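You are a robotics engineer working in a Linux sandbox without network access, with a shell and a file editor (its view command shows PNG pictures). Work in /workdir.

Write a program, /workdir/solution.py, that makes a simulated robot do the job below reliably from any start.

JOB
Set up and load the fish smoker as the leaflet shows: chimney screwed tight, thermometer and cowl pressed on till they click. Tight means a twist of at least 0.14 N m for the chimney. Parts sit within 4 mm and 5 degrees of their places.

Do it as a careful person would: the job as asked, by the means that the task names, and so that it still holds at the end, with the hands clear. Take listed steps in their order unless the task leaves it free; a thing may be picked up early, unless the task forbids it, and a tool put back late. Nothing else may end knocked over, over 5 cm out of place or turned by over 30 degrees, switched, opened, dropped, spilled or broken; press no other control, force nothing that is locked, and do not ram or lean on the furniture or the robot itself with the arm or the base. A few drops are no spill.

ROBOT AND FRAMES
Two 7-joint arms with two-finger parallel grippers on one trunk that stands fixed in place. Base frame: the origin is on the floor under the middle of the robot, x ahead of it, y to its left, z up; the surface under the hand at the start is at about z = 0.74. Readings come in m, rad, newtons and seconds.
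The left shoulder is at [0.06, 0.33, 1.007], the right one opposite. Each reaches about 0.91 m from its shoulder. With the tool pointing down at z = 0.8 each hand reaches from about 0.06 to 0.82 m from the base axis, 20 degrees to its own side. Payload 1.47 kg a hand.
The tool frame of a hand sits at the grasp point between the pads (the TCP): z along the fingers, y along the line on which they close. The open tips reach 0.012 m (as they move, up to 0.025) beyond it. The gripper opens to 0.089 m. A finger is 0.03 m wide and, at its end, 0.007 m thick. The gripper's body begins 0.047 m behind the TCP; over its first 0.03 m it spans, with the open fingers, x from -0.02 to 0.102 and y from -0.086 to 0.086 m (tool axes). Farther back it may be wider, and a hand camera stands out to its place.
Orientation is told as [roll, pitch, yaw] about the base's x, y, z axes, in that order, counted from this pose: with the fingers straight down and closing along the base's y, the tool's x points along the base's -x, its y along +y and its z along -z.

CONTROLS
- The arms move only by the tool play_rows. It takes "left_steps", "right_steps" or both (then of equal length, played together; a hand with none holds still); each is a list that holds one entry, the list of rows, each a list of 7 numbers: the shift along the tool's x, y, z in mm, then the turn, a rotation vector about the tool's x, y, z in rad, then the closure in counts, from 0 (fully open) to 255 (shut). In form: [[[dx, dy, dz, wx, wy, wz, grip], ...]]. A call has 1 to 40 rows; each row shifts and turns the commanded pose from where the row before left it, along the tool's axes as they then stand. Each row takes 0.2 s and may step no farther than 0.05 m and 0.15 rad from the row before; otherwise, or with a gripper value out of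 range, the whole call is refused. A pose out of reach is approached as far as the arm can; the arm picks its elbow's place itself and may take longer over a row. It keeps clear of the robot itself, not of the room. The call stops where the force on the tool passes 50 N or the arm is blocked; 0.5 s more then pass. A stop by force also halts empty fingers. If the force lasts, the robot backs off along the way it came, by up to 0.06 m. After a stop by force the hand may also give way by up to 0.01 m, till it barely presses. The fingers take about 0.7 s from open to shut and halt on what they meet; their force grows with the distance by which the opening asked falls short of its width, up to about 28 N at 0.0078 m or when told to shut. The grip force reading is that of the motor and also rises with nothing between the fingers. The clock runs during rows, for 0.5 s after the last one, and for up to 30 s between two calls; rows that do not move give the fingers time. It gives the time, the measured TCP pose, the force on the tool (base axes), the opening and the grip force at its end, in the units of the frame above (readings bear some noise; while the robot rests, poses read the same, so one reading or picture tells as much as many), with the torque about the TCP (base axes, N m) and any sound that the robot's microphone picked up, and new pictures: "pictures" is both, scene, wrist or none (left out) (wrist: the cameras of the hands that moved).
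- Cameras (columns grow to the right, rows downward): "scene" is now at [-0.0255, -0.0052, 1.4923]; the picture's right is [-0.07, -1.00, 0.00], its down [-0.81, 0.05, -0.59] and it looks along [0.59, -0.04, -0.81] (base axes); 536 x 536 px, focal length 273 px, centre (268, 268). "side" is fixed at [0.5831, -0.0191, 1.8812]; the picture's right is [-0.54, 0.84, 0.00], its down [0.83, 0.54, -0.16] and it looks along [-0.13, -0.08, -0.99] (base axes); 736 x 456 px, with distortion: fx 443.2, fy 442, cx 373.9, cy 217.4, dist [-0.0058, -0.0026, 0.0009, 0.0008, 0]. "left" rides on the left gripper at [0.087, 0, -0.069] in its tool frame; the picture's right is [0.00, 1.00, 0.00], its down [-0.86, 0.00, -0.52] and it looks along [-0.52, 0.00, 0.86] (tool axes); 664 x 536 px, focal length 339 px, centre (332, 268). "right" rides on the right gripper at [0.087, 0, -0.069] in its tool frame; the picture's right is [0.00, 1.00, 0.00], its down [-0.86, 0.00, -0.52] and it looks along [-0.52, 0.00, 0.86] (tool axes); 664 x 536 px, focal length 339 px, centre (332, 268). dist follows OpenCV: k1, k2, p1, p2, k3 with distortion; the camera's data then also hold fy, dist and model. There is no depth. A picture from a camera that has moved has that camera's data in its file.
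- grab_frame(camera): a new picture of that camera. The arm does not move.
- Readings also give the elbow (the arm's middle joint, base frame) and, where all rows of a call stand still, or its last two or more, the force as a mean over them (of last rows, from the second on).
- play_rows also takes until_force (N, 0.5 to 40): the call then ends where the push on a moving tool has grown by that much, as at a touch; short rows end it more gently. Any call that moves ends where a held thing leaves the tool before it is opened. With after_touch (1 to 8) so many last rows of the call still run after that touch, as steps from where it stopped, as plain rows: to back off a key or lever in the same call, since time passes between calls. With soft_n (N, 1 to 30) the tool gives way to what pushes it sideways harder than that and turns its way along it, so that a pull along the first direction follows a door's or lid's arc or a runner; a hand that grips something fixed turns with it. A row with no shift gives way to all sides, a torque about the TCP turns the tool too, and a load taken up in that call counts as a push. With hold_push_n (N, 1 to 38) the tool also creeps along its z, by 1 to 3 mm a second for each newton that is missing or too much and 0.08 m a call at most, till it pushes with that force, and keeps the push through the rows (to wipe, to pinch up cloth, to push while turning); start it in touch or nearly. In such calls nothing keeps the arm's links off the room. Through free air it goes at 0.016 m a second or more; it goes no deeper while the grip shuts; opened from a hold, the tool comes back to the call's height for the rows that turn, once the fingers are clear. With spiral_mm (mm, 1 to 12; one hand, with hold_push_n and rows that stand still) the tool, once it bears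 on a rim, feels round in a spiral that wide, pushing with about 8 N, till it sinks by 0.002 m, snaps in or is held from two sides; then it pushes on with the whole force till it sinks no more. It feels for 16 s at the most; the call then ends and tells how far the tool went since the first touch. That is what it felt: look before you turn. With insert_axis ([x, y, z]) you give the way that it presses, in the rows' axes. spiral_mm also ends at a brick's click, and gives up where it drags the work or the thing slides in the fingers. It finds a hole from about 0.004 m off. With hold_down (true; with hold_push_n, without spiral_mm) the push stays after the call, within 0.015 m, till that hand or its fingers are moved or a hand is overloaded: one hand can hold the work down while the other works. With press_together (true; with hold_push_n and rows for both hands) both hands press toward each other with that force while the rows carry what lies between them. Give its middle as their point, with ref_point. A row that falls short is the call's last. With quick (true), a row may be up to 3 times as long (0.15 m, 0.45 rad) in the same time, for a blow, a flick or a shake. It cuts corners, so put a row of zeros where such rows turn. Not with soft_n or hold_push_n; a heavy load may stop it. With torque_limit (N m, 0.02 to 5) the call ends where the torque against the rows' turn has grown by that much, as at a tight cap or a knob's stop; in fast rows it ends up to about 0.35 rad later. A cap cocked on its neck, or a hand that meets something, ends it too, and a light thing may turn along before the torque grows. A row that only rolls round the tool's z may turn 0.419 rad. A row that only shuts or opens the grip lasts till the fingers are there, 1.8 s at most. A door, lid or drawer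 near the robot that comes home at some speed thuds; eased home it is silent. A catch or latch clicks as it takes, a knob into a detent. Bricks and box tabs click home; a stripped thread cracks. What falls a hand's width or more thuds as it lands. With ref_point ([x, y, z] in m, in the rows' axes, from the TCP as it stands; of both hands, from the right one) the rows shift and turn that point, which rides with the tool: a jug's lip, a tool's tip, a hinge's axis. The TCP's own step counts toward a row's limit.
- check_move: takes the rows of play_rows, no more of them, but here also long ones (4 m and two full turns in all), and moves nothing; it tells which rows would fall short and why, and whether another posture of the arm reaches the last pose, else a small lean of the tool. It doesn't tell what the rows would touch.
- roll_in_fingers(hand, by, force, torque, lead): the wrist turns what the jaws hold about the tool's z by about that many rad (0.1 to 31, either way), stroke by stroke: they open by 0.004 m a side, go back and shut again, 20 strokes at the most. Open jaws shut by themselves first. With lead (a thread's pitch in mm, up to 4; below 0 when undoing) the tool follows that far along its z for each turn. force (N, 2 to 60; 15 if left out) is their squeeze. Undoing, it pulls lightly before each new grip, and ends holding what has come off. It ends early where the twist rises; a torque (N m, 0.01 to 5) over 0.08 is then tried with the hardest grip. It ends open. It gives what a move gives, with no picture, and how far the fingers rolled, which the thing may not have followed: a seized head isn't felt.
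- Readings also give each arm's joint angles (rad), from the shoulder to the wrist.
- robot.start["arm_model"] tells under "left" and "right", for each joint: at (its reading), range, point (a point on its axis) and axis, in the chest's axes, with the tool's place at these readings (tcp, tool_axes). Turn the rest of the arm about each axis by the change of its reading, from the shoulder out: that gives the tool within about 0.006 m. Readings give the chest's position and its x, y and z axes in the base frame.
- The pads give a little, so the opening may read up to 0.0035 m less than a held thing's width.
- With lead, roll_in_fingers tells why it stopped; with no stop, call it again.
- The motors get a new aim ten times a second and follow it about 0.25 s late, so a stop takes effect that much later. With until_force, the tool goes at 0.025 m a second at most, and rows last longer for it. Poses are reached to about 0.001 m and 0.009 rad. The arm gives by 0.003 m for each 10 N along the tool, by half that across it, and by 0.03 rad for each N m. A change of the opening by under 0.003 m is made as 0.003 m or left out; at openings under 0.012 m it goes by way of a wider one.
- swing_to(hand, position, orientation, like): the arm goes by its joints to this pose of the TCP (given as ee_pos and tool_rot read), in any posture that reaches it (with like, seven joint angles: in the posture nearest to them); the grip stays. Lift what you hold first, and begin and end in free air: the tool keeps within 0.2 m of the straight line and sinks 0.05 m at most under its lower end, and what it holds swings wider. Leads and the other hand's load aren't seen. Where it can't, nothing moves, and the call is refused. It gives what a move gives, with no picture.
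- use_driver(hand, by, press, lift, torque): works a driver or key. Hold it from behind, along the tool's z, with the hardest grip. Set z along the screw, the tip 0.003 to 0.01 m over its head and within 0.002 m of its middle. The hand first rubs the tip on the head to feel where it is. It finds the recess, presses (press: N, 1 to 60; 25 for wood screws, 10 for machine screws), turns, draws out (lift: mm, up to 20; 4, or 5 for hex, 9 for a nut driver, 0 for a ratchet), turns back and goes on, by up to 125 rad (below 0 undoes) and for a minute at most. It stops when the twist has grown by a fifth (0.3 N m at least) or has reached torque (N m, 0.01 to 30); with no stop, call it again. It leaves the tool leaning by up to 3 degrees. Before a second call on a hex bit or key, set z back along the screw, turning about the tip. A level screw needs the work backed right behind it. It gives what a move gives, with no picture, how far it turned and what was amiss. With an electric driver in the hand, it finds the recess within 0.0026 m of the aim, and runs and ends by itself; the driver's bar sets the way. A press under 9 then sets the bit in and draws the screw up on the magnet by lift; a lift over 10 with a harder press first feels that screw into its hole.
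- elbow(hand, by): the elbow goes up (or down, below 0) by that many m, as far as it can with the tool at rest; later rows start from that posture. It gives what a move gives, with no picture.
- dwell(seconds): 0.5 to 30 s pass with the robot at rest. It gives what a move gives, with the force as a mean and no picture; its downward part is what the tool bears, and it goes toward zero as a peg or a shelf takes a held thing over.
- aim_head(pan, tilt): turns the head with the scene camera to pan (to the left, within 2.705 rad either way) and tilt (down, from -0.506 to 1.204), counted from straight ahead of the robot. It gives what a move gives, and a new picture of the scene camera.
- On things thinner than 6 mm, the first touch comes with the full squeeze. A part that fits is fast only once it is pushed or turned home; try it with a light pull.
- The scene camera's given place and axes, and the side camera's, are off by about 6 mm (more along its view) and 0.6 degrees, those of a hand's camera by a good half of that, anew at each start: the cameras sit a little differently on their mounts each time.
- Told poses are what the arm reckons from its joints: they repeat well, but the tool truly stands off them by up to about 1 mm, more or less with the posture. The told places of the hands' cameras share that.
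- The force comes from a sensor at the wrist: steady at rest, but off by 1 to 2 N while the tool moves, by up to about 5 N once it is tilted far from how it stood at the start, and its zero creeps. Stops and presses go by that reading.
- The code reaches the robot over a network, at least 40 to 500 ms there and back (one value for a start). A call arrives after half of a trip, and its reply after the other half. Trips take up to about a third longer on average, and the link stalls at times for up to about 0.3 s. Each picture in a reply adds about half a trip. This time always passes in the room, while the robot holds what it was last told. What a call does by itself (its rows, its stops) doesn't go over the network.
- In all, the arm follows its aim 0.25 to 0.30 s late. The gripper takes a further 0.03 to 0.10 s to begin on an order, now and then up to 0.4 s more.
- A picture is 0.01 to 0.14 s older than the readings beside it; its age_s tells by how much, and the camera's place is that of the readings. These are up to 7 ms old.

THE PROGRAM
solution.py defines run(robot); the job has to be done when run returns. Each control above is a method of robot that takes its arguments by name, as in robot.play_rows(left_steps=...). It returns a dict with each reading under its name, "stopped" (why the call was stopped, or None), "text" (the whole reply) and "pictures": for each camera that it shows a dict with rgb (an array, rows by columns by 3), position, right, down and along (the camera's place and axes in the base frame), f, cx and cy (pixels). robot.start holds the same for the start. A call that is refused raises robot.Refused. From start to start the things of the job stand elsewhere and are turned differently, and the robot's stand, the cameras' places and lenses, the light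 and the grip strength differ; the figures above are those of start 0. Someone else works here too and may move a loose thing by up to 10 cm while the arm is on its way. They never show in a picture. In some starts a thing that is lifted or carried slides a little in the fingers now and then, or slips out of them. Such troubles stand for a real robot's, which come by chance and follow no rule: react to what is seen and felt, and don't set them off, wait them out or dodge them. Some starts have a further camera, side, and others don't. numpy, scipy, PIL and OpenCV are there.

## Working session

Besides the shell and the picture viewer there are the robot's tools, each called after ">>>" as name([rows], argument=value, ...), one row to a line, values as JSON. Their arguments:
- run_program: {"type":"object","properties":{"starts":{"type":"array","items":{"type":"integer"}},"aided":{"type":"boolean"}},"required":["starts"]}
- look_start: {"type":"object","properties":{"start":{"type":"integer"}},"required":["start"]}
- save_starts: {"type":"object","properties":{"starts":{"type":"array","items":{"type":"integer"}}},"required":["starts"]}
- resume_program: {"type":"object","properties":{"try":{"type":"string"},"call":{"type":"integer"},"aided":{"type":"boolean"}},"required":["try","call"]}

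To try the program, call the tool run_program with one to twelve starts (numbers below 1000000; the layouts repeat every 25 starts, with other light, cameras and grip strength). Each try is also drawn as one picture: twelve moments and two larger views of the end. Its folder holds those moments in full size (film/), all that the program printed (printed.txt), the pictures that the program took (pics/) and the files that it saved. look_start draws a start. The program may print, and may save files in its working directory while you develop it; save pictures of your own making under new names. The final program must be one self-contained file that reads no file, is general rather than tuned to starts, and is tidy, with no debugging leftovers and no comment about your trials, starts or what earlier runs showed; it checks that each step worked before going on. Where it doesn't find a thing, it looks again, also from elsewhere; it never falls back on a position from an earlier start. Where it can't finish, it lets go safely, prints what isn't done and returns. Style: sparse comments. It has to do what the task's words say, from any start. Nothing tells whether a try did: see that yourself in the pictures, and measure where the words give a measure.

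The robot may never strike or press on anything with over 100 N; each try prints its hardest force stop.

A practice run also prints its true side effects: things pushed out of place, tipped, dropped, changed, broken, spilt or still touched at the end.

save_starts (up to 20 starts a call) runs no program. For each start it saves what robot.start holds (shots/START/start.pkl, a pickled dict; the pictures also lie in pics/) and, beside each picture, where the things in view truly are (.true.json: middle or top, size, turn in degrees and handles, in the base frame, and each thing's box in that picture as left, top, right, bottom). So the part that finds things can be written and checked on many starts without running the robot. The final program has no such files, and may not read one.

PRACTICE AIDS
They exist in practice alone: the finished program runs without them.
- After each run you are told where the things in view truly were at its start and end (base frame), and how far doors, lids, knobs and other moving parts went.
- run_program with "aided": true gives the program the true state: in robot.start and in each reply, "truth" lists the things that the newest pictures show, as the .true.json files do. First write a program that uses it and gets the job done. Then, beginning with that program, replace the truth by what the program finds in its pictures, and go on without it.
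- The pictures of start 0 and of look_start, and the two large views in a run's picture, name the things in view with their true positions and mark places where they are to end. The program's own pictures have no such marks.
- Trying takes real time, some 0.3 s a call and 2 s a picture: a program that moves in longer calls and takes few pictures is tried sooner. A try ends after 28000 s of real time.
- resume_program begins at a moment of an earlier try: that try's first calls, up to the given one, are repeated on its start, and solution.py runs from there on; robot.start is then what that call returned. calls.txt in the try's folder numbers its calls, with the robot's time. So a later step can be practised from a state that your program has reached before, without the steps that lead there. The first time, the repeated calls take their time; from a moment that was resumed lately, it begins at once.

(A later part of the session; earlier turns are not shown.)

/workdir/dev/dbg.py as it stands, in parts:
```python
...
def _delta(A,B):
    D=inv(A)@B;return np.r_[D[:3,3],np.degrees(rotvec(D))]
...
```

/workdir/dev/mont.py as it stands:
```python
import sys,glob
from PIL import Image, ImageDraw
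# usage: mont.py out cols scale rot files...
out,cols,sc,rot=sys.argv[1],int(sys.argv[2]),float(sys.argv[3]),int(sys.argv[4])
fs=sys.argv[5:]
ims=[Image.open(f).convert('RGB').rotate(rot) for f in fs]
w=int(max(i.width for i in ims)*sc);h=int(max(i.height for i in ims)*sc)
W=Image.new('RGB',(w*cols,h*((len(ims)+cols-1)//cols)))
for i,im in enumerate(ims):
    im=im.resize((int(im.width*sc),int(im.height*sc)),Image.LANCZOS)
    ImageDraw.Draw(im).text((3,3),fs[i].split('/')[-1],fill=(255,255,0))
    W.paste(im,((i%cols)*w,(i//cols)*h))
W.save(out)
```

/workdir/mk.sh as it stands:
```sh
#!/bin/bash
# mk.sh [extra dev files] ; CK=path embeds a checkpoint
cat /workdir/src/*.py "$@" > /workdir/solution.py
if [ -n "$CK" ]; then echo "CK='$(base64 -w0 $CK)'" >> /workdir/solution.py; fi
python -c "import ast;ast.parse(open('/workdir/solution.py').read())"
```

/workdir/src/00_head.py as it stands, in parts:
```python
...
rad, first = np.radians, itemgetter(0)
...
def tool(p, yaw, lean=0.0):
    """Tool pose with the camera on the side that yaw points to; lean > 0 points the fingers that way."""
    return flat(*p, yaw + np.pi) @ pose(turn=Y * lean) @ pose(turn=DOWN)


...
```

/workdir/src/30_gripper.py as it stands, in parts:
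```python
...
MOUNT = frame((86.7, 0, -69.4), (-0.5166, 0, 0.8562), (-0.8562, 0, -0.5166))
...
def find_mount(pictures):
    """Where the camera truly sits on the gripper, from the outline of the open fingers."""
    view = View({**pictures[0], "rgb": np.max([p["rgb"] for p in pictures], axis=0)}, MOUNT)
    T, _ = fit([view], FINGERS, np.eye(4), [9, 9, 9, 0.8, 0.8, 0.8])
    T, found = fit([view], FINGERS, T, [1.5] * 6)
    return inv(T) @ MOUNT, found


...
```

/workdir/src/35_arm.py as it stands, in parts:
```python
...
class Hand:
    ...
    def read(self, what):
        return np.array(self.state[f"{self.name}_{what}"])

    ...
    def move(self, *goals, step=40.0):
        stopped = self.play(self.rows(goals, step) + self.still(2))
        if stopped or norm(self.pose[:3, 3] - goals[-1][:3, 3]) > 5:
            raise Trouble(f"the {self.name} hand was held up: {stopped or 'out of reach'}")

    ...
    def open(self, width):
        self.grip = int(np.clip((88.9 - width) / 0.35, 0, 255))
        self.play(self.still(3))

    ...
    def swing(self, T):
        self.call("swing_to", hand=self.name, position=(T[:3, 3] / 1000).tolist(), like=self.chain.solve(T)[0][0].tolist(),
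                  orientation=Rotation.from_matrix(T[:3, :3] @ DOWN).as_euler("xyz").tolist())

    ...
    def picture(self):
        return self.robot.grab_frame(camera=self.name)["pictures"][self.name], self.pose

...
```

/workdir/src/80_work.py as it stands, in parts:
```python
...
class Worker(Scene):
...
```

View /tmp/a.png

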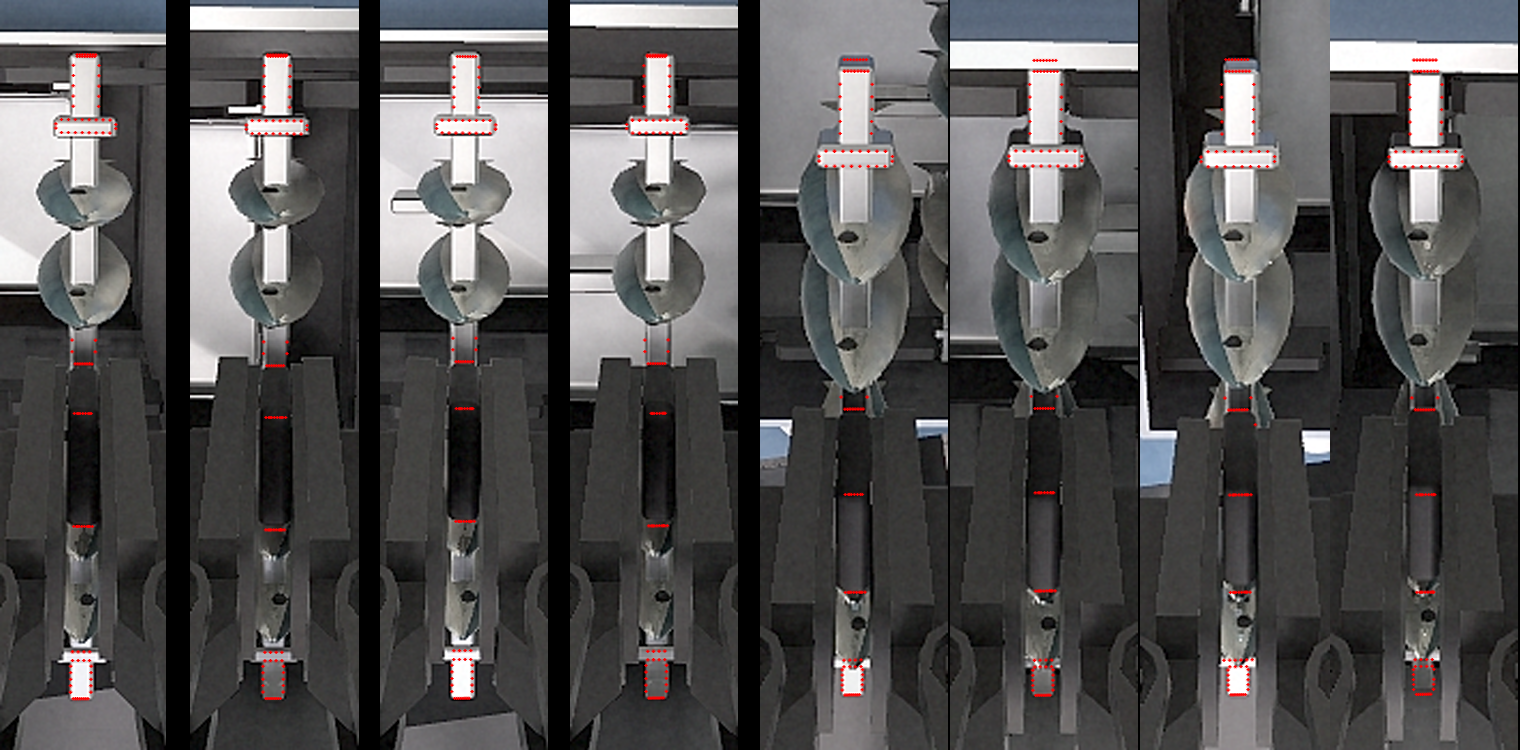

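```bash
cd /workdir && cat > dev/x3.py <<'E'
def run(robot):
    J=Worker(robot);out={'start':{k:v for k,v in robot.start.items() if k!='pictures'}}
    for h,ys in zip(J.hands,((280,20),(-450,-170))):
        P=[(robot.start['pictures'][h.name],h.pose)]
        poses=[tool((500,y,1150),0,rad(30)) for y in ys]+[tool((380,np.mean(ys)*0.6,1100),0,rad(10))]
        if h.name=='left':
            h.move(tool((450,100,1100),np.pi,rad(-15)));P0=h.picture();out['leaflet']=P0
        h.swing(poses[0]);P.append(h.picture())
        for T in poses[1:]:
            h.move(T);P.append(h.picture());print(h.read('joint angles'))
        h.move(h.rest);out[h.name]=P
        m,s=find_mount([p for p,_ in P]);print(h.name,_delta(MOUNT,m),round(s,2))
    pickle.dump(out,open('over.pkl','wb'))
E
./mk.sh dev/dbg.py dev/x3.py
```

```text
(no output)
```

>>> run_program(starts=[1], aided=true)

```text
start 1: the program ran to its end; ended at 32 s after 16 calls; force stops 0; side effects: none; picture: runs/015_start1/film.png
truly, at the start (base frame, m): fire box middle [0.656, -0.205, 0.767], turned 10.0 degrees; drip plate middle [0.523, 0.17, 0.764], turned -94.0 degrees; smoke chamber middle [0.686, -0.482, 0.811], turned -87.0 degrees; wood chip pan middle [0.472, 0.038, 0.755], turned -94.0 degrees; wood chip pan middle [0.553, 0.033, 0.755], turned -94.0 degrees; sprat rod middle [0.691, 0.206, 0.81], turned -94.0 degrees; salmon rod middle [0.679, 0.043, 0.814], turned -94.0 degrees; sprat rod middle [0.688, 0.165, 0.81], turned -94.0 degrees; sprat rod middle [0.685, 0.125, 0.81], turned -94.0 degrees; salmon rod middle [0.677, 0.002, 0.814], turned -94.0 degrees; sprat rod middle [0.682, 0.084, 0.81], turned -94.0 degrees; smoker lid middle [0.515, -0.492, 0.764],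 turned -87.0 degrees; thermometer middle [0.428, -0.04, 0.752], turned 89.0 degrees; chimney middle [0.431, -0.184, 0.763], turned -122.0 degrees; chimney cowl middle [0.474, -0.265, 0.766], turned -88.0 degrees; fittings holder middle [0.472, -0.197, 0.763], turned -88.0 degrees
truly, at the end (base frame, m): fire box middle [0.656, -0.205, 0.767], turned 10.0 degrees; drip plate middle [0.523, 0.17, 0.764], turned -94.0 degrees; smoke chamber middle [0.686, -0.482, 0.811], turned -87.0 degrees; wood chip pan middle [0.472, 0.038, 0.755], turned -94.0 degrees; wood chip pan middle [0.553, 0.033, 0.755], turned -94.0 degrees; sprat rod middle [0.691, 0.206, 0.81], turned -94.0 degrees; salmon rod middle [0.679, 0.043, 0.814], turned -94.0 degrees; sprat rod middle [0.688, 0.165, 0.81], turned -94.0 degrees; sprat rod middle [0.685, 0.125, 0.81], turned -94.0 degrees; salmon rod middle [0.677, 0.002, 0.814], turned -94.0 degrees; sprat rod middle [0.682, 0.084, 0.81], turned -94.0 degrees; smoker lid middle [0.515, -0.492, 0.764], turned -87.0 degrees; thermometer middle [0.428, -0.04, 0.752], turned 89.0 degrees; chimney middle [0.431, -0.184, 0.763], turned -122.0 degrees; chimney cowl middle [0.474, -0.265, 0.766], turned -88.0 degrees; fittings holder middle [0.472, -0.197, 0.763], turned -88.0 degrees
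[ 0.2 -0.1  0.5  1.8 -0.3  1.1  0.8]
[ 0.2 -0.4  0.4  2.1  0.   1.3  0.6]
left [-1.5  0.8 -3.5 -0.1 -0.4  0.2] 0.82
[-0.3 -0.5  0.6  2.1  0.1  1.   0.2]
[-0.1 -0.6  0.4  2.2  0.2  1.3  0.2]
right [ 1.5 -1.  -7.1  0.2 -0.2 -0.1] 0.83
```

```bash
cd /workdir && ls runs/015_start1/pics; python dev/mont.py /tmp/a.png 4 0.6 0 runs/015_start1/pics/*_left.png runs/015_start1/pics/*_right.png
```

```text
000_left.json
000_left.png
000_right.json
000_right.png
000_scene.json
000_scene.png
000_side.json
000_side.png
002_left.json
002_left.png
005_left.json
005_left.png
007_left.json
007_left.png
010_left.json
010_left.png
014_right.json
014_right.png
016_right.json
016_right.png
019_right.json
019_right.png
```

View /tmp/a.png

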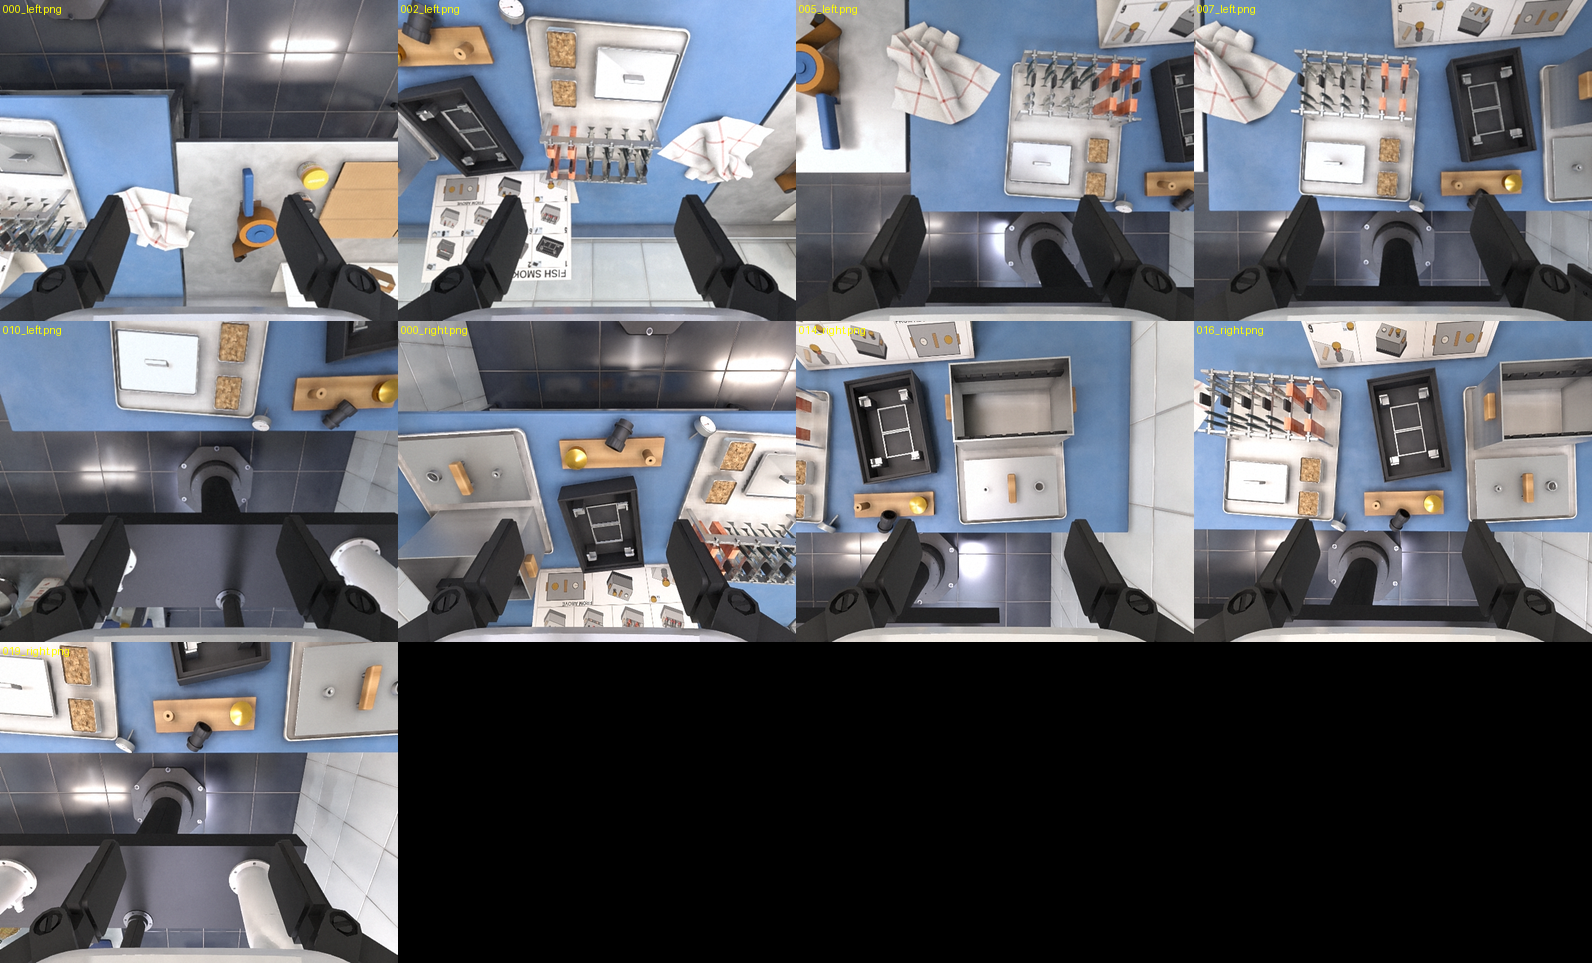

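```bash
cd /workdir && sed -i 's/tool((380,np.mean(ys)\*0.6,1100),0,rad(10))/tool((430,ys[1],1050),0,rad(25))/; s/;print(h.read(.joint angles.))//; s/;print(h.name,_delta(MOUNT,m),round(s,2))//; s/tool((450,100,1100),np.pi,rad(-15))/tool((450,-30,1080),np.pi,rad(-15))/' dev/x3.py && sed -i "s/if h.name=='left':/if h.name=='right':/" dev/x3.py && ./mk.sh dev/dbg.py dev/x3.py; cat dev/x3.py
```

```text
def run(robot):
    J=Worker(robot);out={'start':{k:v for k,v in robot.start.items() if k!='pictures'}}
    for h,ys in zip(J.hands,((280,20),(-450,-170))):
        P=[(robot.start['pictures'][h.name],h.pose)]
        poses=[tool((500,y,1150),0,rad(30)) for y in ys]+[tool((430,ys[1],1050),0,rad(25))]
        if h.name=='right':
            h.move(tool((450,-30,1080),np.pi,rad(-15)));P0=h.picture();out['leaflet']=P0
        h.swing(poses[0]);P.append(h.picture())
        for T in poses[1:]:
            h.move(T);P.append(h.picture())
        h.move(h.rest);out[h.name]=P
        m,s=find_mount([p for p,_ in P])
    pickle.dump(out,open('over.pkl','wb'))
```

>>> run_program(starts=[0,2,3,4,5,6,7,8,9,10,11,12], aided=true)

```text
start 0: the program ran to its end; ended at 27 s after 16 calls; force stops 0; side effects: none; picture: runs/016_start0/film.png
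truly, at the start (base frame, m): fire box middle [0.561, -0.093, 0.767], turned -97.0 degrees; drip plate middle [0.417, 0.32, 0.766], turned 142.0 degrees; smoke chamber middle [0.598, -0.393, 0.811], turned -90.0 degrees; wood chip pan middle [0.407, 0.116, 0.755], turned -89.0 degrees; wood chip pan middle [0.489, 0.118, 0.755], turned -89.0 degrees; sprat rod middle [0.612, 0.302, 0.81], turned -89.0 degrees; salmon rod middle [0.614, 0.138, 0.814], turned -89.0 degrees; sprat rod middle [0.612, 0.261, 0.81], turned -89.0 degrees; sprat rod middle [0.613, 0.22, 0.81], turned -89.0 degrees; salmon rod middle [0.615, 0.097, 0.814], turned -89.0 degrees; sprat rod middle [0.614, 0.179, 0.81], turned -89.0 degrees; smoker lid middle [0.426, -0.394, 0.764], turned -90.0 degrees; thermometer middle [0.46, 0.034, 0.767], turned 42.0 degrees; chimney middle [0.324, -0.076, 0.757], turned -18.0 degrees; chimney cowl middle [0.338, -0.155, 0.762], turned -176.0 degrees; rod stand middle [0.528, 0.198, 0.792], turned -89.0 degrees
truly, at the end (base frame, m): fire box middle [0.561, -0.093, 0.767], turned -97.0 degrees; drip plate middle [0.417, 0.32, 0.766], turned 142.0 degrees; smoke chamber middle [0.598, -0.393, 0.811], turned -90.0 degrees; wood chip pan middle [0.407, 0.116, 0.755], turned -89.0 degrees; wood chip pan middle [0.489, 0.118, 0.755], turned -89.0 degrees; sprat rod middle [0.612, 0.302, 0.81], turned -89.0 degrees; salmon rod middle [0.614, 0.138, 0.814], turned -89.0 degrees; sprat rod middle [0.612, 0.261, 0.81], turned -89.0 degrees; sprat rod middle [0.613, 0.22, 0.81], turned -89.0 degrees; salmon rod middle [0.615, 0.097, 0.814], turned -89.0 degrees; sprat rod middle [0.614, 0.179, 0.81], turned -89.0 degrees; smoker lid middle [0.426, -0.394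, 0.764], turned -90.0 degrees; thermometer middle [0.46, 0.034, 0.767], turned 42.0 degrees; chimney middle [0.324, -0.076, 0.757], turned -18.0 degrees; chimney cowl middle [0.338, -0.155, 0.762], turned -176.0 degrees; smoker tray middle [0.511, -0.394, 0.746], turned -90.0 degrees

start 2: the program ran to its end; ended at 24 s after 16 calls; force stops 0; side effects: none; picture: runs/016_start2/film.png
truly, at the start (base frame, m): fire box middle [0.605, -0.196, 0.767], turned -96.0 degrees; drip plate middle [0.471, 0.18, 0.765], turned -105.0 degrees; smoke chamber middle [0.65, -0.477, 0.811], turned -89.0 degrees; wood chip pan middle [0.446, 0.018, 0.755], turned -87.0 degrees; wood chip pan middle [0.531, 0.039, 0.755], turned 97.0 degrees; sprat rod middle [0.642, 0.212, 0.81], turned -87.0 degrees; salmon rod middle [0.651, 0.049, 0.814], turned -87.0 degrees; sprat rod middle [0.644, 0.171, 0.81], turned -87.0 degrees; sprat rod middle [0.647, 0.131, 0.81], turned -87.0 degrees; salmon rod middle [0.654, 0.008, 0.814], turned -87.0 degrees; sprat rod middle [0.649, 0.09, 0.81], turned -87.0 degrees; smoker lid middle [0.478, -0.48, 0.764], turned -89.0 degrees; thermometer middle [0.517, -0.075, 0.762], turned -173.0 degrees; chimney middle [0.472, -0.18, 0.763], turned 112.0 degrees; chimney cowl middle [0.41, -0.285, 0.761], turned -20.0 degrees; fittings holder middle [0.435, -0.178, 0.763], turned -87.0 degrees
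truly, at the end (base frame, m): fire box middle [0.605, -0.196, 0.767], turned -96.0 degrees; drip plate middle [0.471, 0.18, 0.765], turned -105.0 degrees; smoke chamber middle [0.65, -0.477, 0.811], turned -89.0 degrees; wood chip pan middle [0.446, 0.018, 0.755], turned -87.0 degrees; wood chip pan middle [0.531, 0.039, 0.755], turned 97.0 degrees; sprat rod middle [0.642, 0.212, 0.81], turned -87.0 degrees; salmon rod middle [0.651, 0.049, 0.814], turned -87.0 degrees; sprat rod middle [0.644, 0.171, 0.81], turned -87.0 degrees; sprat rod middle [0.647, 0.131, 0.81], turned -87.0 degrees; salmon rod middle [0.654, 0.008, 0.814], turned -87.0 degrees; sprat rod middle [0.649, 0.09, 0.81], turned -87.0 degrees; smoker lid middle [0.478, -0.48, 0.764], turned -89.0 degrees; thermometer middle [0.517, -0.075, 0.762], turned -173.0 degrees; chimney middle [0.472, -0.18, 0.763], turned 112.0 degrees; chimney cowl middle [0.41, -0.285, 0.761], turned -20.0 degrees; smoker tray middle [0.563, -0.478, 0.746], turned -89.0 degrees

start 3: the program ran to its end; ended at 29 s after 16 calls; force stops 0; side effects: none; picture: runs/016_start3/film.png
truly, at the start (base frame, m): fire box middle [0.639, -0.196, 0.767], turned -92.0 degrees; drip plate middle [0.496, 0.237, 0.766], turned 180.0 degrees; smoke chamber middle [0.683, -0.496, 0.811], turned -86.0 degrees; wood chip pan middle [0.485, 0.017, 0.755], turned -89.0 degrees; wood chip pan middle [0.567, 0.018, 0.755], turned -89.0 degrees; sprat rod middle [0.69, 0.202, 0.81], turned -89.0 degrees; salmon rod middle [0.692, 0.038, 0.814], turned -89.0 degrees; sprat rod middle [0.69, 0.161, 0.81], turned -89.0 degrees; sprat rod middle [0.691, 0.12, 0.81], turned -89.0 degrees; salmon rod middle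 [0.692, -0.003, 0.814], turned -89.0 degrees; sprat rod middle [0.691, 0.079, 0.81], turned -89.0 degrees; smoker lid middle [0.511, -0.507, 0.764], turned -86.0 degrees; thermometer middle [0.476, -0.122, 0.778], turned -90.0 degrees; chimney middle [0.494, -0.197, 0.769], turned 115.0 degrees; chimney cowl middle [0.485, -0.305, 0.761], turned 82.0 degrees; fittings holder middle [0.476, -0.19, 0.763], turned -90.0 degrees
truly, at the end (base frame, m): fire box middle [0.639, -0.196, 0.767], turned -92.0 degrees; drip plate middle [0.496, 0.237, 0.766], turned 180.0 degrees; smoke chamber middle [0.683, -0.496, 0.811], turned -86.0 degrees; wood chip pan middle [0.485, 0.017, 0.755], turned -89.0 degrees; wood chip pan middle [0.567, 0.018, 0.755], turned -89.0 degrees; sprat rod middle [0.69, 0.202, 0.81], turned -89.0 degrees; salmon rod middle [0.692, 0.038, 0.814], turned -89.0 degrees; sprat rod middle [0.69, 0.161, 0.81], turned -89.0 degrees; sprat rod middle [0.691, 0.12, 0.81], turned -89.0 degrees; salmon rod middle [0.692, -0.003, 0.814], turned -89.0 degrees; sprat rod middle [0.691, 0.079, 0.81], turned -89.0 degrees; smoker lid middle [0.511, -0.507, 0.764], turned -86.0 degrees; thermometer middle [0.476, -0.122, 0.778], turned -90.0 degrees; chimney middle [0.494, -0.197, 0.769], turned 115.0 degrees; chimney cowl middle [0.485, -0.305, 0.761], turned 82.0 degrees

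start 4: the program ran to its end; ended at 28 s after 16 calls; force stops 0; side effects: none; picture: runs/016_start4/film.png
truly, at the start (base frame, m): fire box middle [0.61, -0.04, 0.767], turned 81.0 degrees; drip plate middle [0.491, 0.364, 0.766], turned 167.0 degrees; smoke chamber middle [0.646, -0.356, 0.811], turned -93.0 degrees; wood chip pan middle [0.456, 0.17, 0.755], turned -88.0 degrees; wood chip pan middle [0.542, 0.192, 0.755], turned 52.0 degrees; sprat rod middle [0.656, 0.36, 0.81], turned -88.0 degrees; salmon rod middle [0.662, 0.196, 0.814], turned -88.0 degrees; sprat rod middle [0.658, 0.319, 0.81], turned -88.0 degrees; sprat rod middle [0.659, 0.278, 0.81], turned -88.0 degrees; salmon rod middle [0.663, 0.155, 0.814], turned -88.0 degrees; sprat rod middle [0.66, 0.237, 0.81], turned -88.0 degrees; smoker lid middle [0.474, -0.347, 0.764], turned -93.0 degrees; thermometer middle [0.393, 0.039, 0.762], turned 93.0 degrees; chimney middle [0.397, -0.053, 0.763], turned -37.0 degrees; chimney cowl middle [0.467, -0.158, 0.761], turned -132.0 degrees; rod stand middle [0.575, 0.254, 0.792], turned -88.0 degrees
truly, at the end (base frame, m): fire box middle [0.61, -0.04, 0.767], turned 81.0 degrees; drip plate middle [0.491, 0.364, 0.766], turned 167.0 degrees; smoke chamber middle [0.646, -0.356, 0.811], turned -93.0 degrees; wood chip pan middle [0.456, 0.17, 0.755], turned -88.0 degrees; wood chip pan middle [0.542, 0.192, 0.755], turned 52.0 degrees; sprat rod middle [0.656, 0.36, 0.81], turned -88.0 degrees; salmon rod middle [0.662, 0.196, 0.814], turned -88.0 degrees; sprat rod middle [0.658, 0.319, 0.81], turned -88.0 degrees; sprat rod middle [0.659, 0.278, 0.81], turned -88.0 degrees; salmon rod middle [0.663,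 0.155, 0.814], turned -88.0 degrees; sprat rod middle [0.66, 0.237, 0.81], turned -88.0 degrees; smoker lid middle [0.474, -0.347, 0.764], turned -93.0 degrees; thermometer middle [0.393, 0.039, 0.762], turned 93.0 degrees; chimney middle [0.397, -0.053, 0.763], turned -37.0 degrees; chimney cowl middle [0.467, -0.158, 0.761], turned -132.0 degrees; smoker tray middle [0.559, -0.352, 0.746], turned -93.0 degrees

start 5: the program crashed; ended at 8 s after 5 calls; force stops 0; side effects: none; picture: runs/016_start5/film.png
truly, at the start (base frame, m): fire box middle [0.623, -0.04, 0.767], turned -90.0 degrees; drip plate middle [0.546, 0.342, 0.765], turned 54.0 degrees; smoke chamber middle [0.714, -0.369, 0.811], turned -91.0 degrees; wood chip pan middle [0.503, 0.193, 0.755], turned -91.0 degrees; wood chip pan middle [0.585, 0.191, 0.755], turned -91.0 degrees; sprat rod middle [0.714, 0.371, 0.81], turned -91.0 degrees; salmon rod middle [0.71, 0.207, 0.814], turned -91.0 degrees; sprat rod middle [0.713, 0.33, 0.81], turned -91.0 degrees; sprat rod middle [0.712, 0.289, 0.81], turned -91.0 degrees; salmon rod middle [0.709, 0.166, 0.814], turned -91.0 degrees; sprat rod middle [0.711, 0.248, 0.81], turned -91.0 degrees; smoker lid middle [0.542, -0.366, 0.764], turned -91.0 degrees; thermometer middle [0.496, 0.076, 0.757], turned 175.0 degrees; chimney middle [0.416, -0.01, 0.757], turned -14.0 degrees; chimney cowl middle [0.497, -0.108, 0.766], turned -32.0 degrees; fittings holder middle [0.474, -0.031, 0.763], turned -91.0 degrees
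truly, at the end (base frame, m): fire box middle [0.623, -0.04, 0.767], turned -90.0 degrees; drip plate middle [0.546, 0.342, 0.765], turned 54.0 degrees; smoke chamber middle [0.714, -0.369, 0.811], turned -91.0 degrees; wood chip pan middle [0.503, 0.193, 0.755], turned -91.0 degrees; wood chip pan middle [0.585, 0.191, 0.755], turned -91.0 degrees; sprat rod middle [0.714, 0.371, 0.81], turned -91.0 degrees; salmon rod middle [0.71, 0.207, 0.814], turned -91.0 degrees; sprat rod middle [0.713, 0.33, 0.81], turned -91.0 degrees; sprat rod middle [0.712, 0.289, 0.81], turned -91.0 degrees; salmon rod middle [0.709, 0.166, 0.814], turned -91.0 degrees; sprat rod middle [0.711, 0.248, 0.81], turned -91.0 degrees; smoker lid middle [0.542, -0.366, 0.764], turned -91.0 degrees; thermometer middle [0.496, 0.076, 0.757], turned 175.0 degrees; chimney middle [0.416, -0.01, 0.757], turned -14.0 degrees; chimney cowl middle [0.497, -0.108, 0.766], turned -32.0 degrees; fittings holder middle [0.474, -0.031, 0.763], turned -91.0 degrees
Traceback (most recent call last):
  File "solution.py", line 1048, in run
    h.move(T);P.append(h.picture())
    ~~~~~~^^^
  File "solution.py", line 1036, in _move
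    p0=s.pose[:3,3];_mv(s,*goals,**k);open('moves.txt','a').write(f"{s.state['time']:.0f} {s.name} last {goals[-1][:3,3]-(goals[-2][:3,3] if len(goals)>1 else p0)} err {s.pose[:3,3]-goals[-1][:3,3]} rot {np.degrees(rotvec(s.pose@inv(goals[-1])))} q {s.read('joint angles')}\n")
                    ~~~^^^^^^^^^^^^^^
  File "solution.py", line 526, in move
    raise Trouble(f"the {self.name} hand was held up: {stopped or 'out of reach'}")
<run_path>.Trouble: the left hand was held up: out of reach

start 6: the program ran to its end; ended at 25 s after 16 calls; force stops 0; side effects: none; picture: runs/016_start6/film.png
truly, at the start (base frame, m): fire box middle [0.564, -0.114, 0.767], turned 180.0 degrees; drip plate middle [0.4, 0.213, 0.765], turned 30.0 degrees; smoke chamber middle [0.603, -0.46, 0.811], turned -90.0 degrees; wood chip pan middle [0.383, 0.08, 0.755], turned -88.0 degrees; wood chip pan middle [0.465, 0.083, 0.755], turned -88.0 degrees; sprat rod middle [0.583, 0.27, 0.81], turned -88.0 degrees; salmon rod middle [0.589, 0.106, 0.814], turned -88.0 degrees; sprat rod middle [0.585, 0.229, 0.81], turned -88.0 degrees; sprat rod middle [0.586, 0.188, 0.81], turned -88.0 degrees; salmon rod middle [0.59, 0.065, 0.814], turned -88.0 degrees; sprat rod middle [0.588, 0.147, 0.81], turned -88.0 degrees; smoker lid middle [0.431, -0.462, 0.764], turned -90.0 degrees; thermometer middle [0.353, -0.003, 0.767], turned 39.0 degrees; chimney middle [0.337, -0.138, 0.769], turned -72.0 degrees; chimney cowl middle [0.352, -0.208, 0.766], turned -88.0 degrees; fittings holder middle [0.35, -0.14, 0.763], turned -88.0 degrees
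truly, at the end (base frame, m): fire box middle [0.564, -0.114, 0.767], turned 180.0 degrees; drip plate middle [0.4, 0.213, 0.765], turned 30.0 degrees; smoke chamber middle [0.603, -0.46, 0.811], turned -90.0 degrees; wood chip pan middle [0.383, 0.08, 0.755], turned -88.0 degrees; wood chip pan middle [0.465, 0.083, 0.755], turned -88.0 degrees; sprat rod middle [0.583, 0.27, 0.81], turned -88.0 degrees; salmon rod middle [0.589, 0.106, 0.814], turned -88.0 degrees; sprat rod middle [0.585, 0.229, 0.81], turned -88.0 degrees; sprat rod middle [0.586, 0.188, 0.81], turned -88.0 degrees; salmon rod middle [0.59, 0.065, 0.814], turned -88.0 degrees; sprat rod middle [0.588, 0.147, 0.81], turned -88.0 degrees; smoker lid middle [0.431, -0.462, 0.764], turned -90.0 degrees; thermometer middle [0.353, -0.003, 0.767], turned 39.0 degrees; chimney middle [0.337, -0.138, 0.769], turned -72.0 degrees; chimney cowl middle [0.352, -0.208, 0.766], turned -88.0 degrees; smoker tray middle [0.516, -0.461, 0.746], turned -90.0 degrees

start 7: the program ran to its end; ended at 25 s after 16 calls; force stops 0; side effects: none; picture: runs/016_start7/film.png
truly, at the start (base frame, m): fire box middle [0.681, -0.132, 0.767], turned -88.0 degrees; drip plate middle [0.508, 0.263, 0.766], turned 4.0 degrees; smoke chamber middle [0.757, -0.469, 0.811], turned -97.0 degrees; wood chip pan middle [0.515, 0.076, 0.755], turned -88.0 degrees; wood chip pan middle [0.607, 0.068, 0.755], turned 104.0 degrees; sprat rod middle [0.717, 0.264, 0.81], turned -88.0 degrees; salmon rod middle [0.721, 0.1, 0.814], turned -88.0 degrees; sprat rod middle [0.718, 0.223, 0.81], turned -88.0 degrees; sprat rod middle [0.719, 0.182, 0.81], turned -88.0 degrees; salmon rod middle [0.722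, 0.059, 0.814], turned -88.0 degrees; sprat rod middle [0.72, 0.141, 0.81], turned -88.0 degrees; smoker lid middle [0.586, -0.448, 0.764], turned -97.0 degrees; thermometer middle [0.52, -0.081, 0.778], turned -149.0 degrees; chimney middle [0.539, -0.142, 0.778], turned -82.0 degrees; chimney cowl middle [0.523, -0.206, 0.766], turned 94.0 degrees; fittings holder middle [0.539, -0.142, 0.763], turned -82.0 degrees
truly, at the end (base frame, m): fire box middle [0.681, -0.132, 0.767], turned -88.0 degrees; drip plate middle [0.508, 0.263, 0.766], turned 4.0 degrees; smoke chamber middle [0.757, -0.469, 0.811], turned -97.0 degrees; wood chip pan middle [0.515, 0.076, 0.755], turned -88.0 degrees; wood chip pan middle [0.607, 0.068, 0.755], turned 104.0 degrees; sprat rod middle [0.717, 0.264, 0.81], turned -88.0 degrees; salmon rod middle [0.721, 0.1, 0.814], turned -88.0 degrees; sprat rod middle [0.718, 0.223, 0.81], turned -88.0 degrees; sprat rod middle [0.719, 0.182, 0.81], turned -88.0 degrees; salmon rod middle [0.722, 0.059, 0.814], turned -88.0 degrees; sprat rod middle [0.72, 0.141, 0.81], turned -88.0 degrees; smoker lid middle [0.586, -0.448, 0.764], turned -97.0 degrees; thermometer middle [0.52, -0.081, 0.778], turned -149.0 degrees; chimney middle [0.539, -0.142, 0.778], turned -82.0 degrees; chimney cowl middle [0.523, -0.206, 0.766], turned 94.0 degrees

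start 8: the program ran to its end; ended at 24 s after 16 calls; force stops 0; side effects: none; picture: runs/016_start8/film.png
truly, at the start (base frame, m): fire box middle [0.631, -0.087, 0.767], turned -83.0 degrees; drip plate middle [0.515, 0.346, 0.766], turned -79.0 degrees; smoke chamber middle [0.707, -0.369, 0.811], turned -89.0 degrees; wood chip pan middle [0.513, 0.165, 0.755], turned 166.0 degrees; wood chip pan middle [0.588, 0.168, 0.755], turned -174.0 degrees; sprat rod middle [0.72, 0.318, 0.81], turned -89.0 degrees; salmon rod middle [0.723, 0.154, 0.814], turned -89.0 degrees; sprat rod middle [0.721, 0.277, 0.81], turned -89.0 degrees; sprat rod middle [0.722, 0.236, 0.81], turned -89.0 degrees; salmon rod middle [0.724, 0.113, 0.814], turned -89.0 degrees; sprat rod middle [0.722, 0.195, 0.81], turned -89.0 degrees; smoker lid middle [0.535, -0.372, 0.764], turned -89.0 degrees; thermometer middle [0.439, 0.009, 0.762], turned -20.0 degrees; chimney middle [0.449, -0.105, 0.769], turned -157.0 degrees; chimney cowl middle [0.482, -0.186, 0.766], turned -164.0 degrees; rod stand middle [0.637, 0.214, 0.792], turned -89.0 degrees
truly, at the end (base frame, m): fire box middle [0.631, -0.087, 0.767], turned -83.0 degrees; drip plate middle [0.515, 0.346, 0.766], turned -79.0 degrees; smoke chamber middle [0.707, -0.369, 0.811], turned -89.0 degrees; wood chip pan middle [0.513, 0.165, 0.755], turned 166.0 degrees; wood chip pan middle [0.588, 0.168, 0.755], turned -174.0 degrees; sprat rod middle [0.72, 0.318, 0.81], turned -89.0 degrees; salmon rod middle [0.723, 0.154, 0.814], turned -89.0 degrees; sprat rod middle [0.721, 0.277, 0.81], turned -89.0 degrees; sprat rod middle [0.722, 0.236, 0.81], turned -89.0 degrees; salmon rod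 middle [0.724, 0.113, 0.814], turned -89.0 degrees; sprat rod middle [0.722, 0.195, 0.81], turned -89.0 degrees; smoker lid middle [0.535, -0.372, 0.764], turned -89.0 degrees; thermometer middle [0.439, 0.009, 0.762], turned -20.0 degrees; chimney middle [0.449, -0.105, 0.769], turned -157.0 degrees; chimney cowl middle [0.482, -0.186, 0.766], turned -164.0 degrees

start 9: the program ran to its end; ended at 27 s after 16 calls; force stops 0; side effects: none; picture: runs/016_start9/film.png
truly, at the start (base frame, m): fire box middle [0.596, -0.083, 0.767], turned -85.0 degrees; drip plate middle [0.484, 0.273, 0.764], turned -94.0 degrees; smoke chamber middle [0.67, -0.396, 0.811], turned -89.0 degrees; wood chip pan middle [0.433, 0.141, 0.755], turned -94.0 degrees; wood chip pan middle [0.515, 0.113, 0.755], turned 62.0 degrees; sprat rod middle [0.652, 0.308, 0.81], turned -94.0 degrees; salmon rod middle [0.64, 0.144, 0.814], turned -94.0 degrees; sprat rod middle [0.649, 0.267, 0.81], turned -94.0 degrees; sprat rod middle [0.646, 0.226, 0.81], turned -94.0 degrees; salmon rod middle [0.638, 0.104, 0.814], turned -94.0 degrees; sprat rod middle [0.643, 0.185, 0.81], turned -94.0 degrees; smoker lid middle [0.499, -0.399, 0.764], turned -89.0 degrees; thermometer middle [0.432, 0.047, 0.762], turned -30.0 degrees; chimney middle [0.444, -0.11, 0.769], turned -10.0 degrees; chimney cowl middle [0.429, -0.199, 0.766], turned 5.0 degrees; fittings holder middle [0.42, -0.102, 0.763], turned -84.0 degrees
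truly, at the end (base frame, m): fire box middle [0.596, -0.083, 0.767], turned -85.0 degrees; drip plate middle [0.484, 0.273, 0.764], turned -94.0 degrees; smoke chamber middle [0.67, -0.396, 0.811], turned -89.0 degrees; wood chip pan middle [0.433, 0.141, 0.755], turned -94.0 degrees; wood chip pan middle [0.515, 0.113, 0.755], turned 62.0 degrees; sprat rod middle [0.652, 0.308, 0.81], turned -94.0 degrees; salmon rod middle [0.64, 0.144, 0.814], turned -94.0 degrees; sprat rod middle [0.649, 0.267, 0.81], turned -94.0 degrees; sprat rod middle [0.646, 0.226, 0.81], turned -94.0 degrees; salmon rod middle [0.638, 0.104, 0.814], turned -94.0 degrees; sprat rod middle [0.643, 0.185, 0.81], turned -94.0 degrees; smoker lid middle [0.499, -0.399, 0.764], turned -89.0 degrees; thermometer middle [0.432, 0.047, 0.762], turned -30.0 degrees; chimney middle [0.444, -0.11, 0.769], turned -10.0 degrees; chimney cowl middle [0.429, -0.199, 0.766], turned 5.0 degrees; smoker tray middle [0.584, -0.397, 0.746], turned -89.0 degrees

start 10: the program ran to its end; ended at 24 s after 16 calls; force stops 0; side effects: none; picture: runs/016_start10/film.png
truly, at the start (base frame, m): fire box middle [0.527, -0.091, 0.767], turned -101.0 degrees; drip plate middle [0.433, 0.294, 0.765], turned -105.0 degrees; smoke chamber middle [0.621, -0.407, 0.811], turned -90.0 degrees; wood chip pan middle [0.397, 0.123, 0.755], turned -90.0 degrees; wood chip pan middle [0.489, 0.142, 0.755], turned 90.0 degrees; sprat rod middle [0.604, 0.306, 0.81], turned -90.0 degrees; salmon rod middle [0.604, 0.142, 0.814], turned -90.0 degrees; sprat rod middle [0.604, 0.265, 0.81], turned -90.0 degrees; sprat rod middle [0.604, 0.224, 0.81], turned -90.0 degrees; salmon rod middle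 [0.604, 0.101, 0.814], turned -90.0 degrees; sprat rod middle [0.604, 0.183, 0.81], turned -90.0 degrees; smoker lid middle [0.449, -0.406, 0.764], turned -90.0 degrees; thermometer middle [0.376, -0.022, 0.778], turned -90.0 degrees; chimney middle [0.376, -0.09, 0.778], turned -90.0 degrees; chimney cowl middle [0.337, -0.193, 0.761], turned -143.0 degrees; fittings holder middle [0.376, -0.09, 0.763], turned -90.0 degrees
truly, at the end (base frame, m): fire box middle [0.527, -0.091, 0.767], turned -101.0 degrees; drip plate middle [0.433, 0.294, 0.765], turned -105.0 degrees; smoke chamber middle [0.621, -0.407, 0.811], turned -90.0 degrees; wood chip pan middle [0.397, 0.123, 0.755], turned -90.0 degrees; wood chip pan middle [0.489, 0.142, 0.755], turned 90.0 degrees; sprat rod middle [0.604, 0.306, 0.81], turned -90.0 degrees; salmon rod middle [0.604, 0.142, 0.814], turned -90.0 degrees; sprat rod middle [0.604, 0.265, 0.81], turned -90.0 degrees; sprat rod middle [0.604, 0.224, 0.81], turned -90.0 degrees; salmon rod middle [0.604, 0.101, 0.814], turned -90.0 degrees; sprat rod middle [0.604, 0.183, 0.81], turned -90.0 degrees; smoker lid middle [0.449, -0.406, 0.764], turned -90.0 degrees; thermometer middle [0.376, -0.022, 0.778], turned -90.0 degrees; chimney middle [0.376, -0.09, 0.778], turned -90.0 degrees; chimney cowl middle [0.337, -0.193, 0.761], turned -143.0 degrees; smoker tray middle [0.534, -0.406, 0.746], turned -90.0 degrees

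start 11: the program ran to its end; ended at 29 s after 16 calls; force stops 0; side effects: none; picture: runs/016_start11/film.png
truly, at the start (base frame, m): fire box middle [0.547, -0.136, 0.767], turned -96.0 degrees; drip plate middle [0.409, 0.203, 0.765], turned -6.0 degrees; smoke chamber middle [0.604, -0.462, 0.811], turned -92.0 degrees; wood chip pan middle [0.399, 0.069, 0.755], turned 5.0 degrees; wood chip pan middle [0.477, 0.09, 0.755], turned -92.0 degrees; sprat rod middle [0.608, 0.268, 0.81], turned -92.0 degrees; salmon rod middle [0.603, 0.105, 0.814], turned -92.0 degrees; sprat rod middle [0.606, 0.228, 0.81], turned -92.0 degrees; sprat rod middle [0.605, 0.187, 0.81], turned -92.0 degrees; salmon rod middle [0.602, 0.064, 0.814], turned -92.0 degrees; sprat rod middle [0.604, 0.146, 0.81], turned -92.0 degrees; smoker lid middle [0.432, -0.458, 0.764], turned -92.0 degrees; thermometer middle [0.388, -0.036, 0.762], turned 14.0 degrees; chimney middle [0.375, -0.148, 0.778], turned -80.0 degrees; chimney cowl middle [0.345, -0.228, 0.762], turned -179.0 degrees; fittings holder middle [0.375, -0.148, 0.763], turned -80.0 degrees
truly, at the end (base frame, m): fire box middle [0.547, -0.136, 0.767], turned -96.0 degrees; drip plate middle [0.409, 0.203, 0.765], turned -6.0 degrees; smoke chamber middle [0.604, -0.462, 0.811], turned -92.0 degrees; wood chip pan middle [0.399, 0.069, 0.755], turned 5.0 degrees; wood chip pan middle [0.477, 0.09, 0.755], turned -92.0 degrees; sprat rod middle [0.608, 0.268, 0.81], turned -92.0 degrees; salmon rod middle [0.603, 0.105, 0.814], turned -92.0 degrees; sprat rod middle [0.606, 0.228, 0.81], turned -92.0 degrees; sprat rod middle [0.605, 0.187, 0.81], turned -92.0 degrees; salmon rod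 middle [0.602, 0.064, 0.814], turned -92.0 degrees; sprat rod middle [0.604, 0.146, 0.81], turned -92.0 degrees; smoker lid middle [0.432, -0.458, 0.764], turned -92.0 degrees; thermometer middle [0.388, -0.036, 0.762], turned 14.0 degrees; chimney middle [0.375, -0.148, 0.778], turned -80.0 degrees; chimney cowl middle [0.345, -0.228, 0.762], turned -179.0 degrees; smoker tray middle [0.517, -0.46, 0.746], turned -92.0 degrees

start 12: the program ran to its end; ended at 29 s after 16 calls; force stops 0; side effects: none; picture: runs/016_start12/film.png
truly, at the start (base frame, m): fire box middle [0.558, -0.089, 0.767], turned 176.0 degrees; drip plate middle [0.395, 0.223, 0.765], turned 6.0 degrees; smoke chamber middle [0.576, -0.438, 0.811], turned -92.0 degrees; wood chip pan middle [0.41, 0.101, 0.755], turned 2.0 degrees; wood chip pan middle [0.48, 0.074, 0.755], turned -89.0 degrees; sprat rod middle [0.602, 0.258, 0.81], turned -89.0 degrees; salmon rod middle [0.605, 0.094, 0.814], turned -89.0 degrees; sprat rod middle [0.603, 0.217, 0.81], turned -89.0 degrees; sprat rod middle [0.603, 0.176, 0.81], turned -89.0 degrees; salmon rod middle [0.605, 0.053, 0.814], turned -89.0 degrees; sprat rod middle [0.604, 0.135, 0.81], turned -89.0 degrees; smoker lid middle [0.404, -0.432, 0.764], turned -92.0 degrees; thermometer middle [0.349, -0.035, 0.757], turned -58.0 degrees; chimney middle [0.39, -0.161, 0.769], turned -54.0 degrees; chimney cowl middle [0.378, -0.223, 0.766], turned -3.0 degrees; rod stand middle [0.519, 0.155, 0.792], turned -89.0 degrees
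truly, at the end (base frame, m): fire box middle [0.558, -0.089, 0.767], turned 176.0 degrees; drip plate middle [0.395, 0.223, 0.765], turned 6.0 degrees; smoke chamber middle [0.576, -0.438, 0.811], turned -92.0 degrees; wood chip pan middle [0.41, 0.101, 0.755], turned 2.0 degrees; wood chip pan middle [0.48, 0.074, 0.755], turned -89.0 degrees; sprat rod middle [0.602, 0.258, 0.81], turned -89.0 degrees; salmon rod middle [0.605, 0.094, 0.814], turned -89.0 degrees; sprat rod middle [0.603, 0.217, 0.81], turned -89.0 degrees; sprat rod middle [0.603, 0.176, 0.81], turned -89.0 degrees; salmon rod middle [0.605, 0.053, 0.814], turned -89.0 degrees; sprat rod middle [0.604, 0.135, 0.81], turned -89.0 degrees; smoker lid middle [0.404, -0.432, 0.764], turned -92.0 degrees; thermometer middle [0.349, -0.035, 0.757], turned -58.0 degrees; chimney middle [0.39, -0.161, 0.769], turned -54.0 degrees; chimney cowl middle [0.378, -0.223, 0.766], turned -3.0 degrees; smoker tray middle [0.489, -0.435, 0.746], turned -92.0 degrees
```

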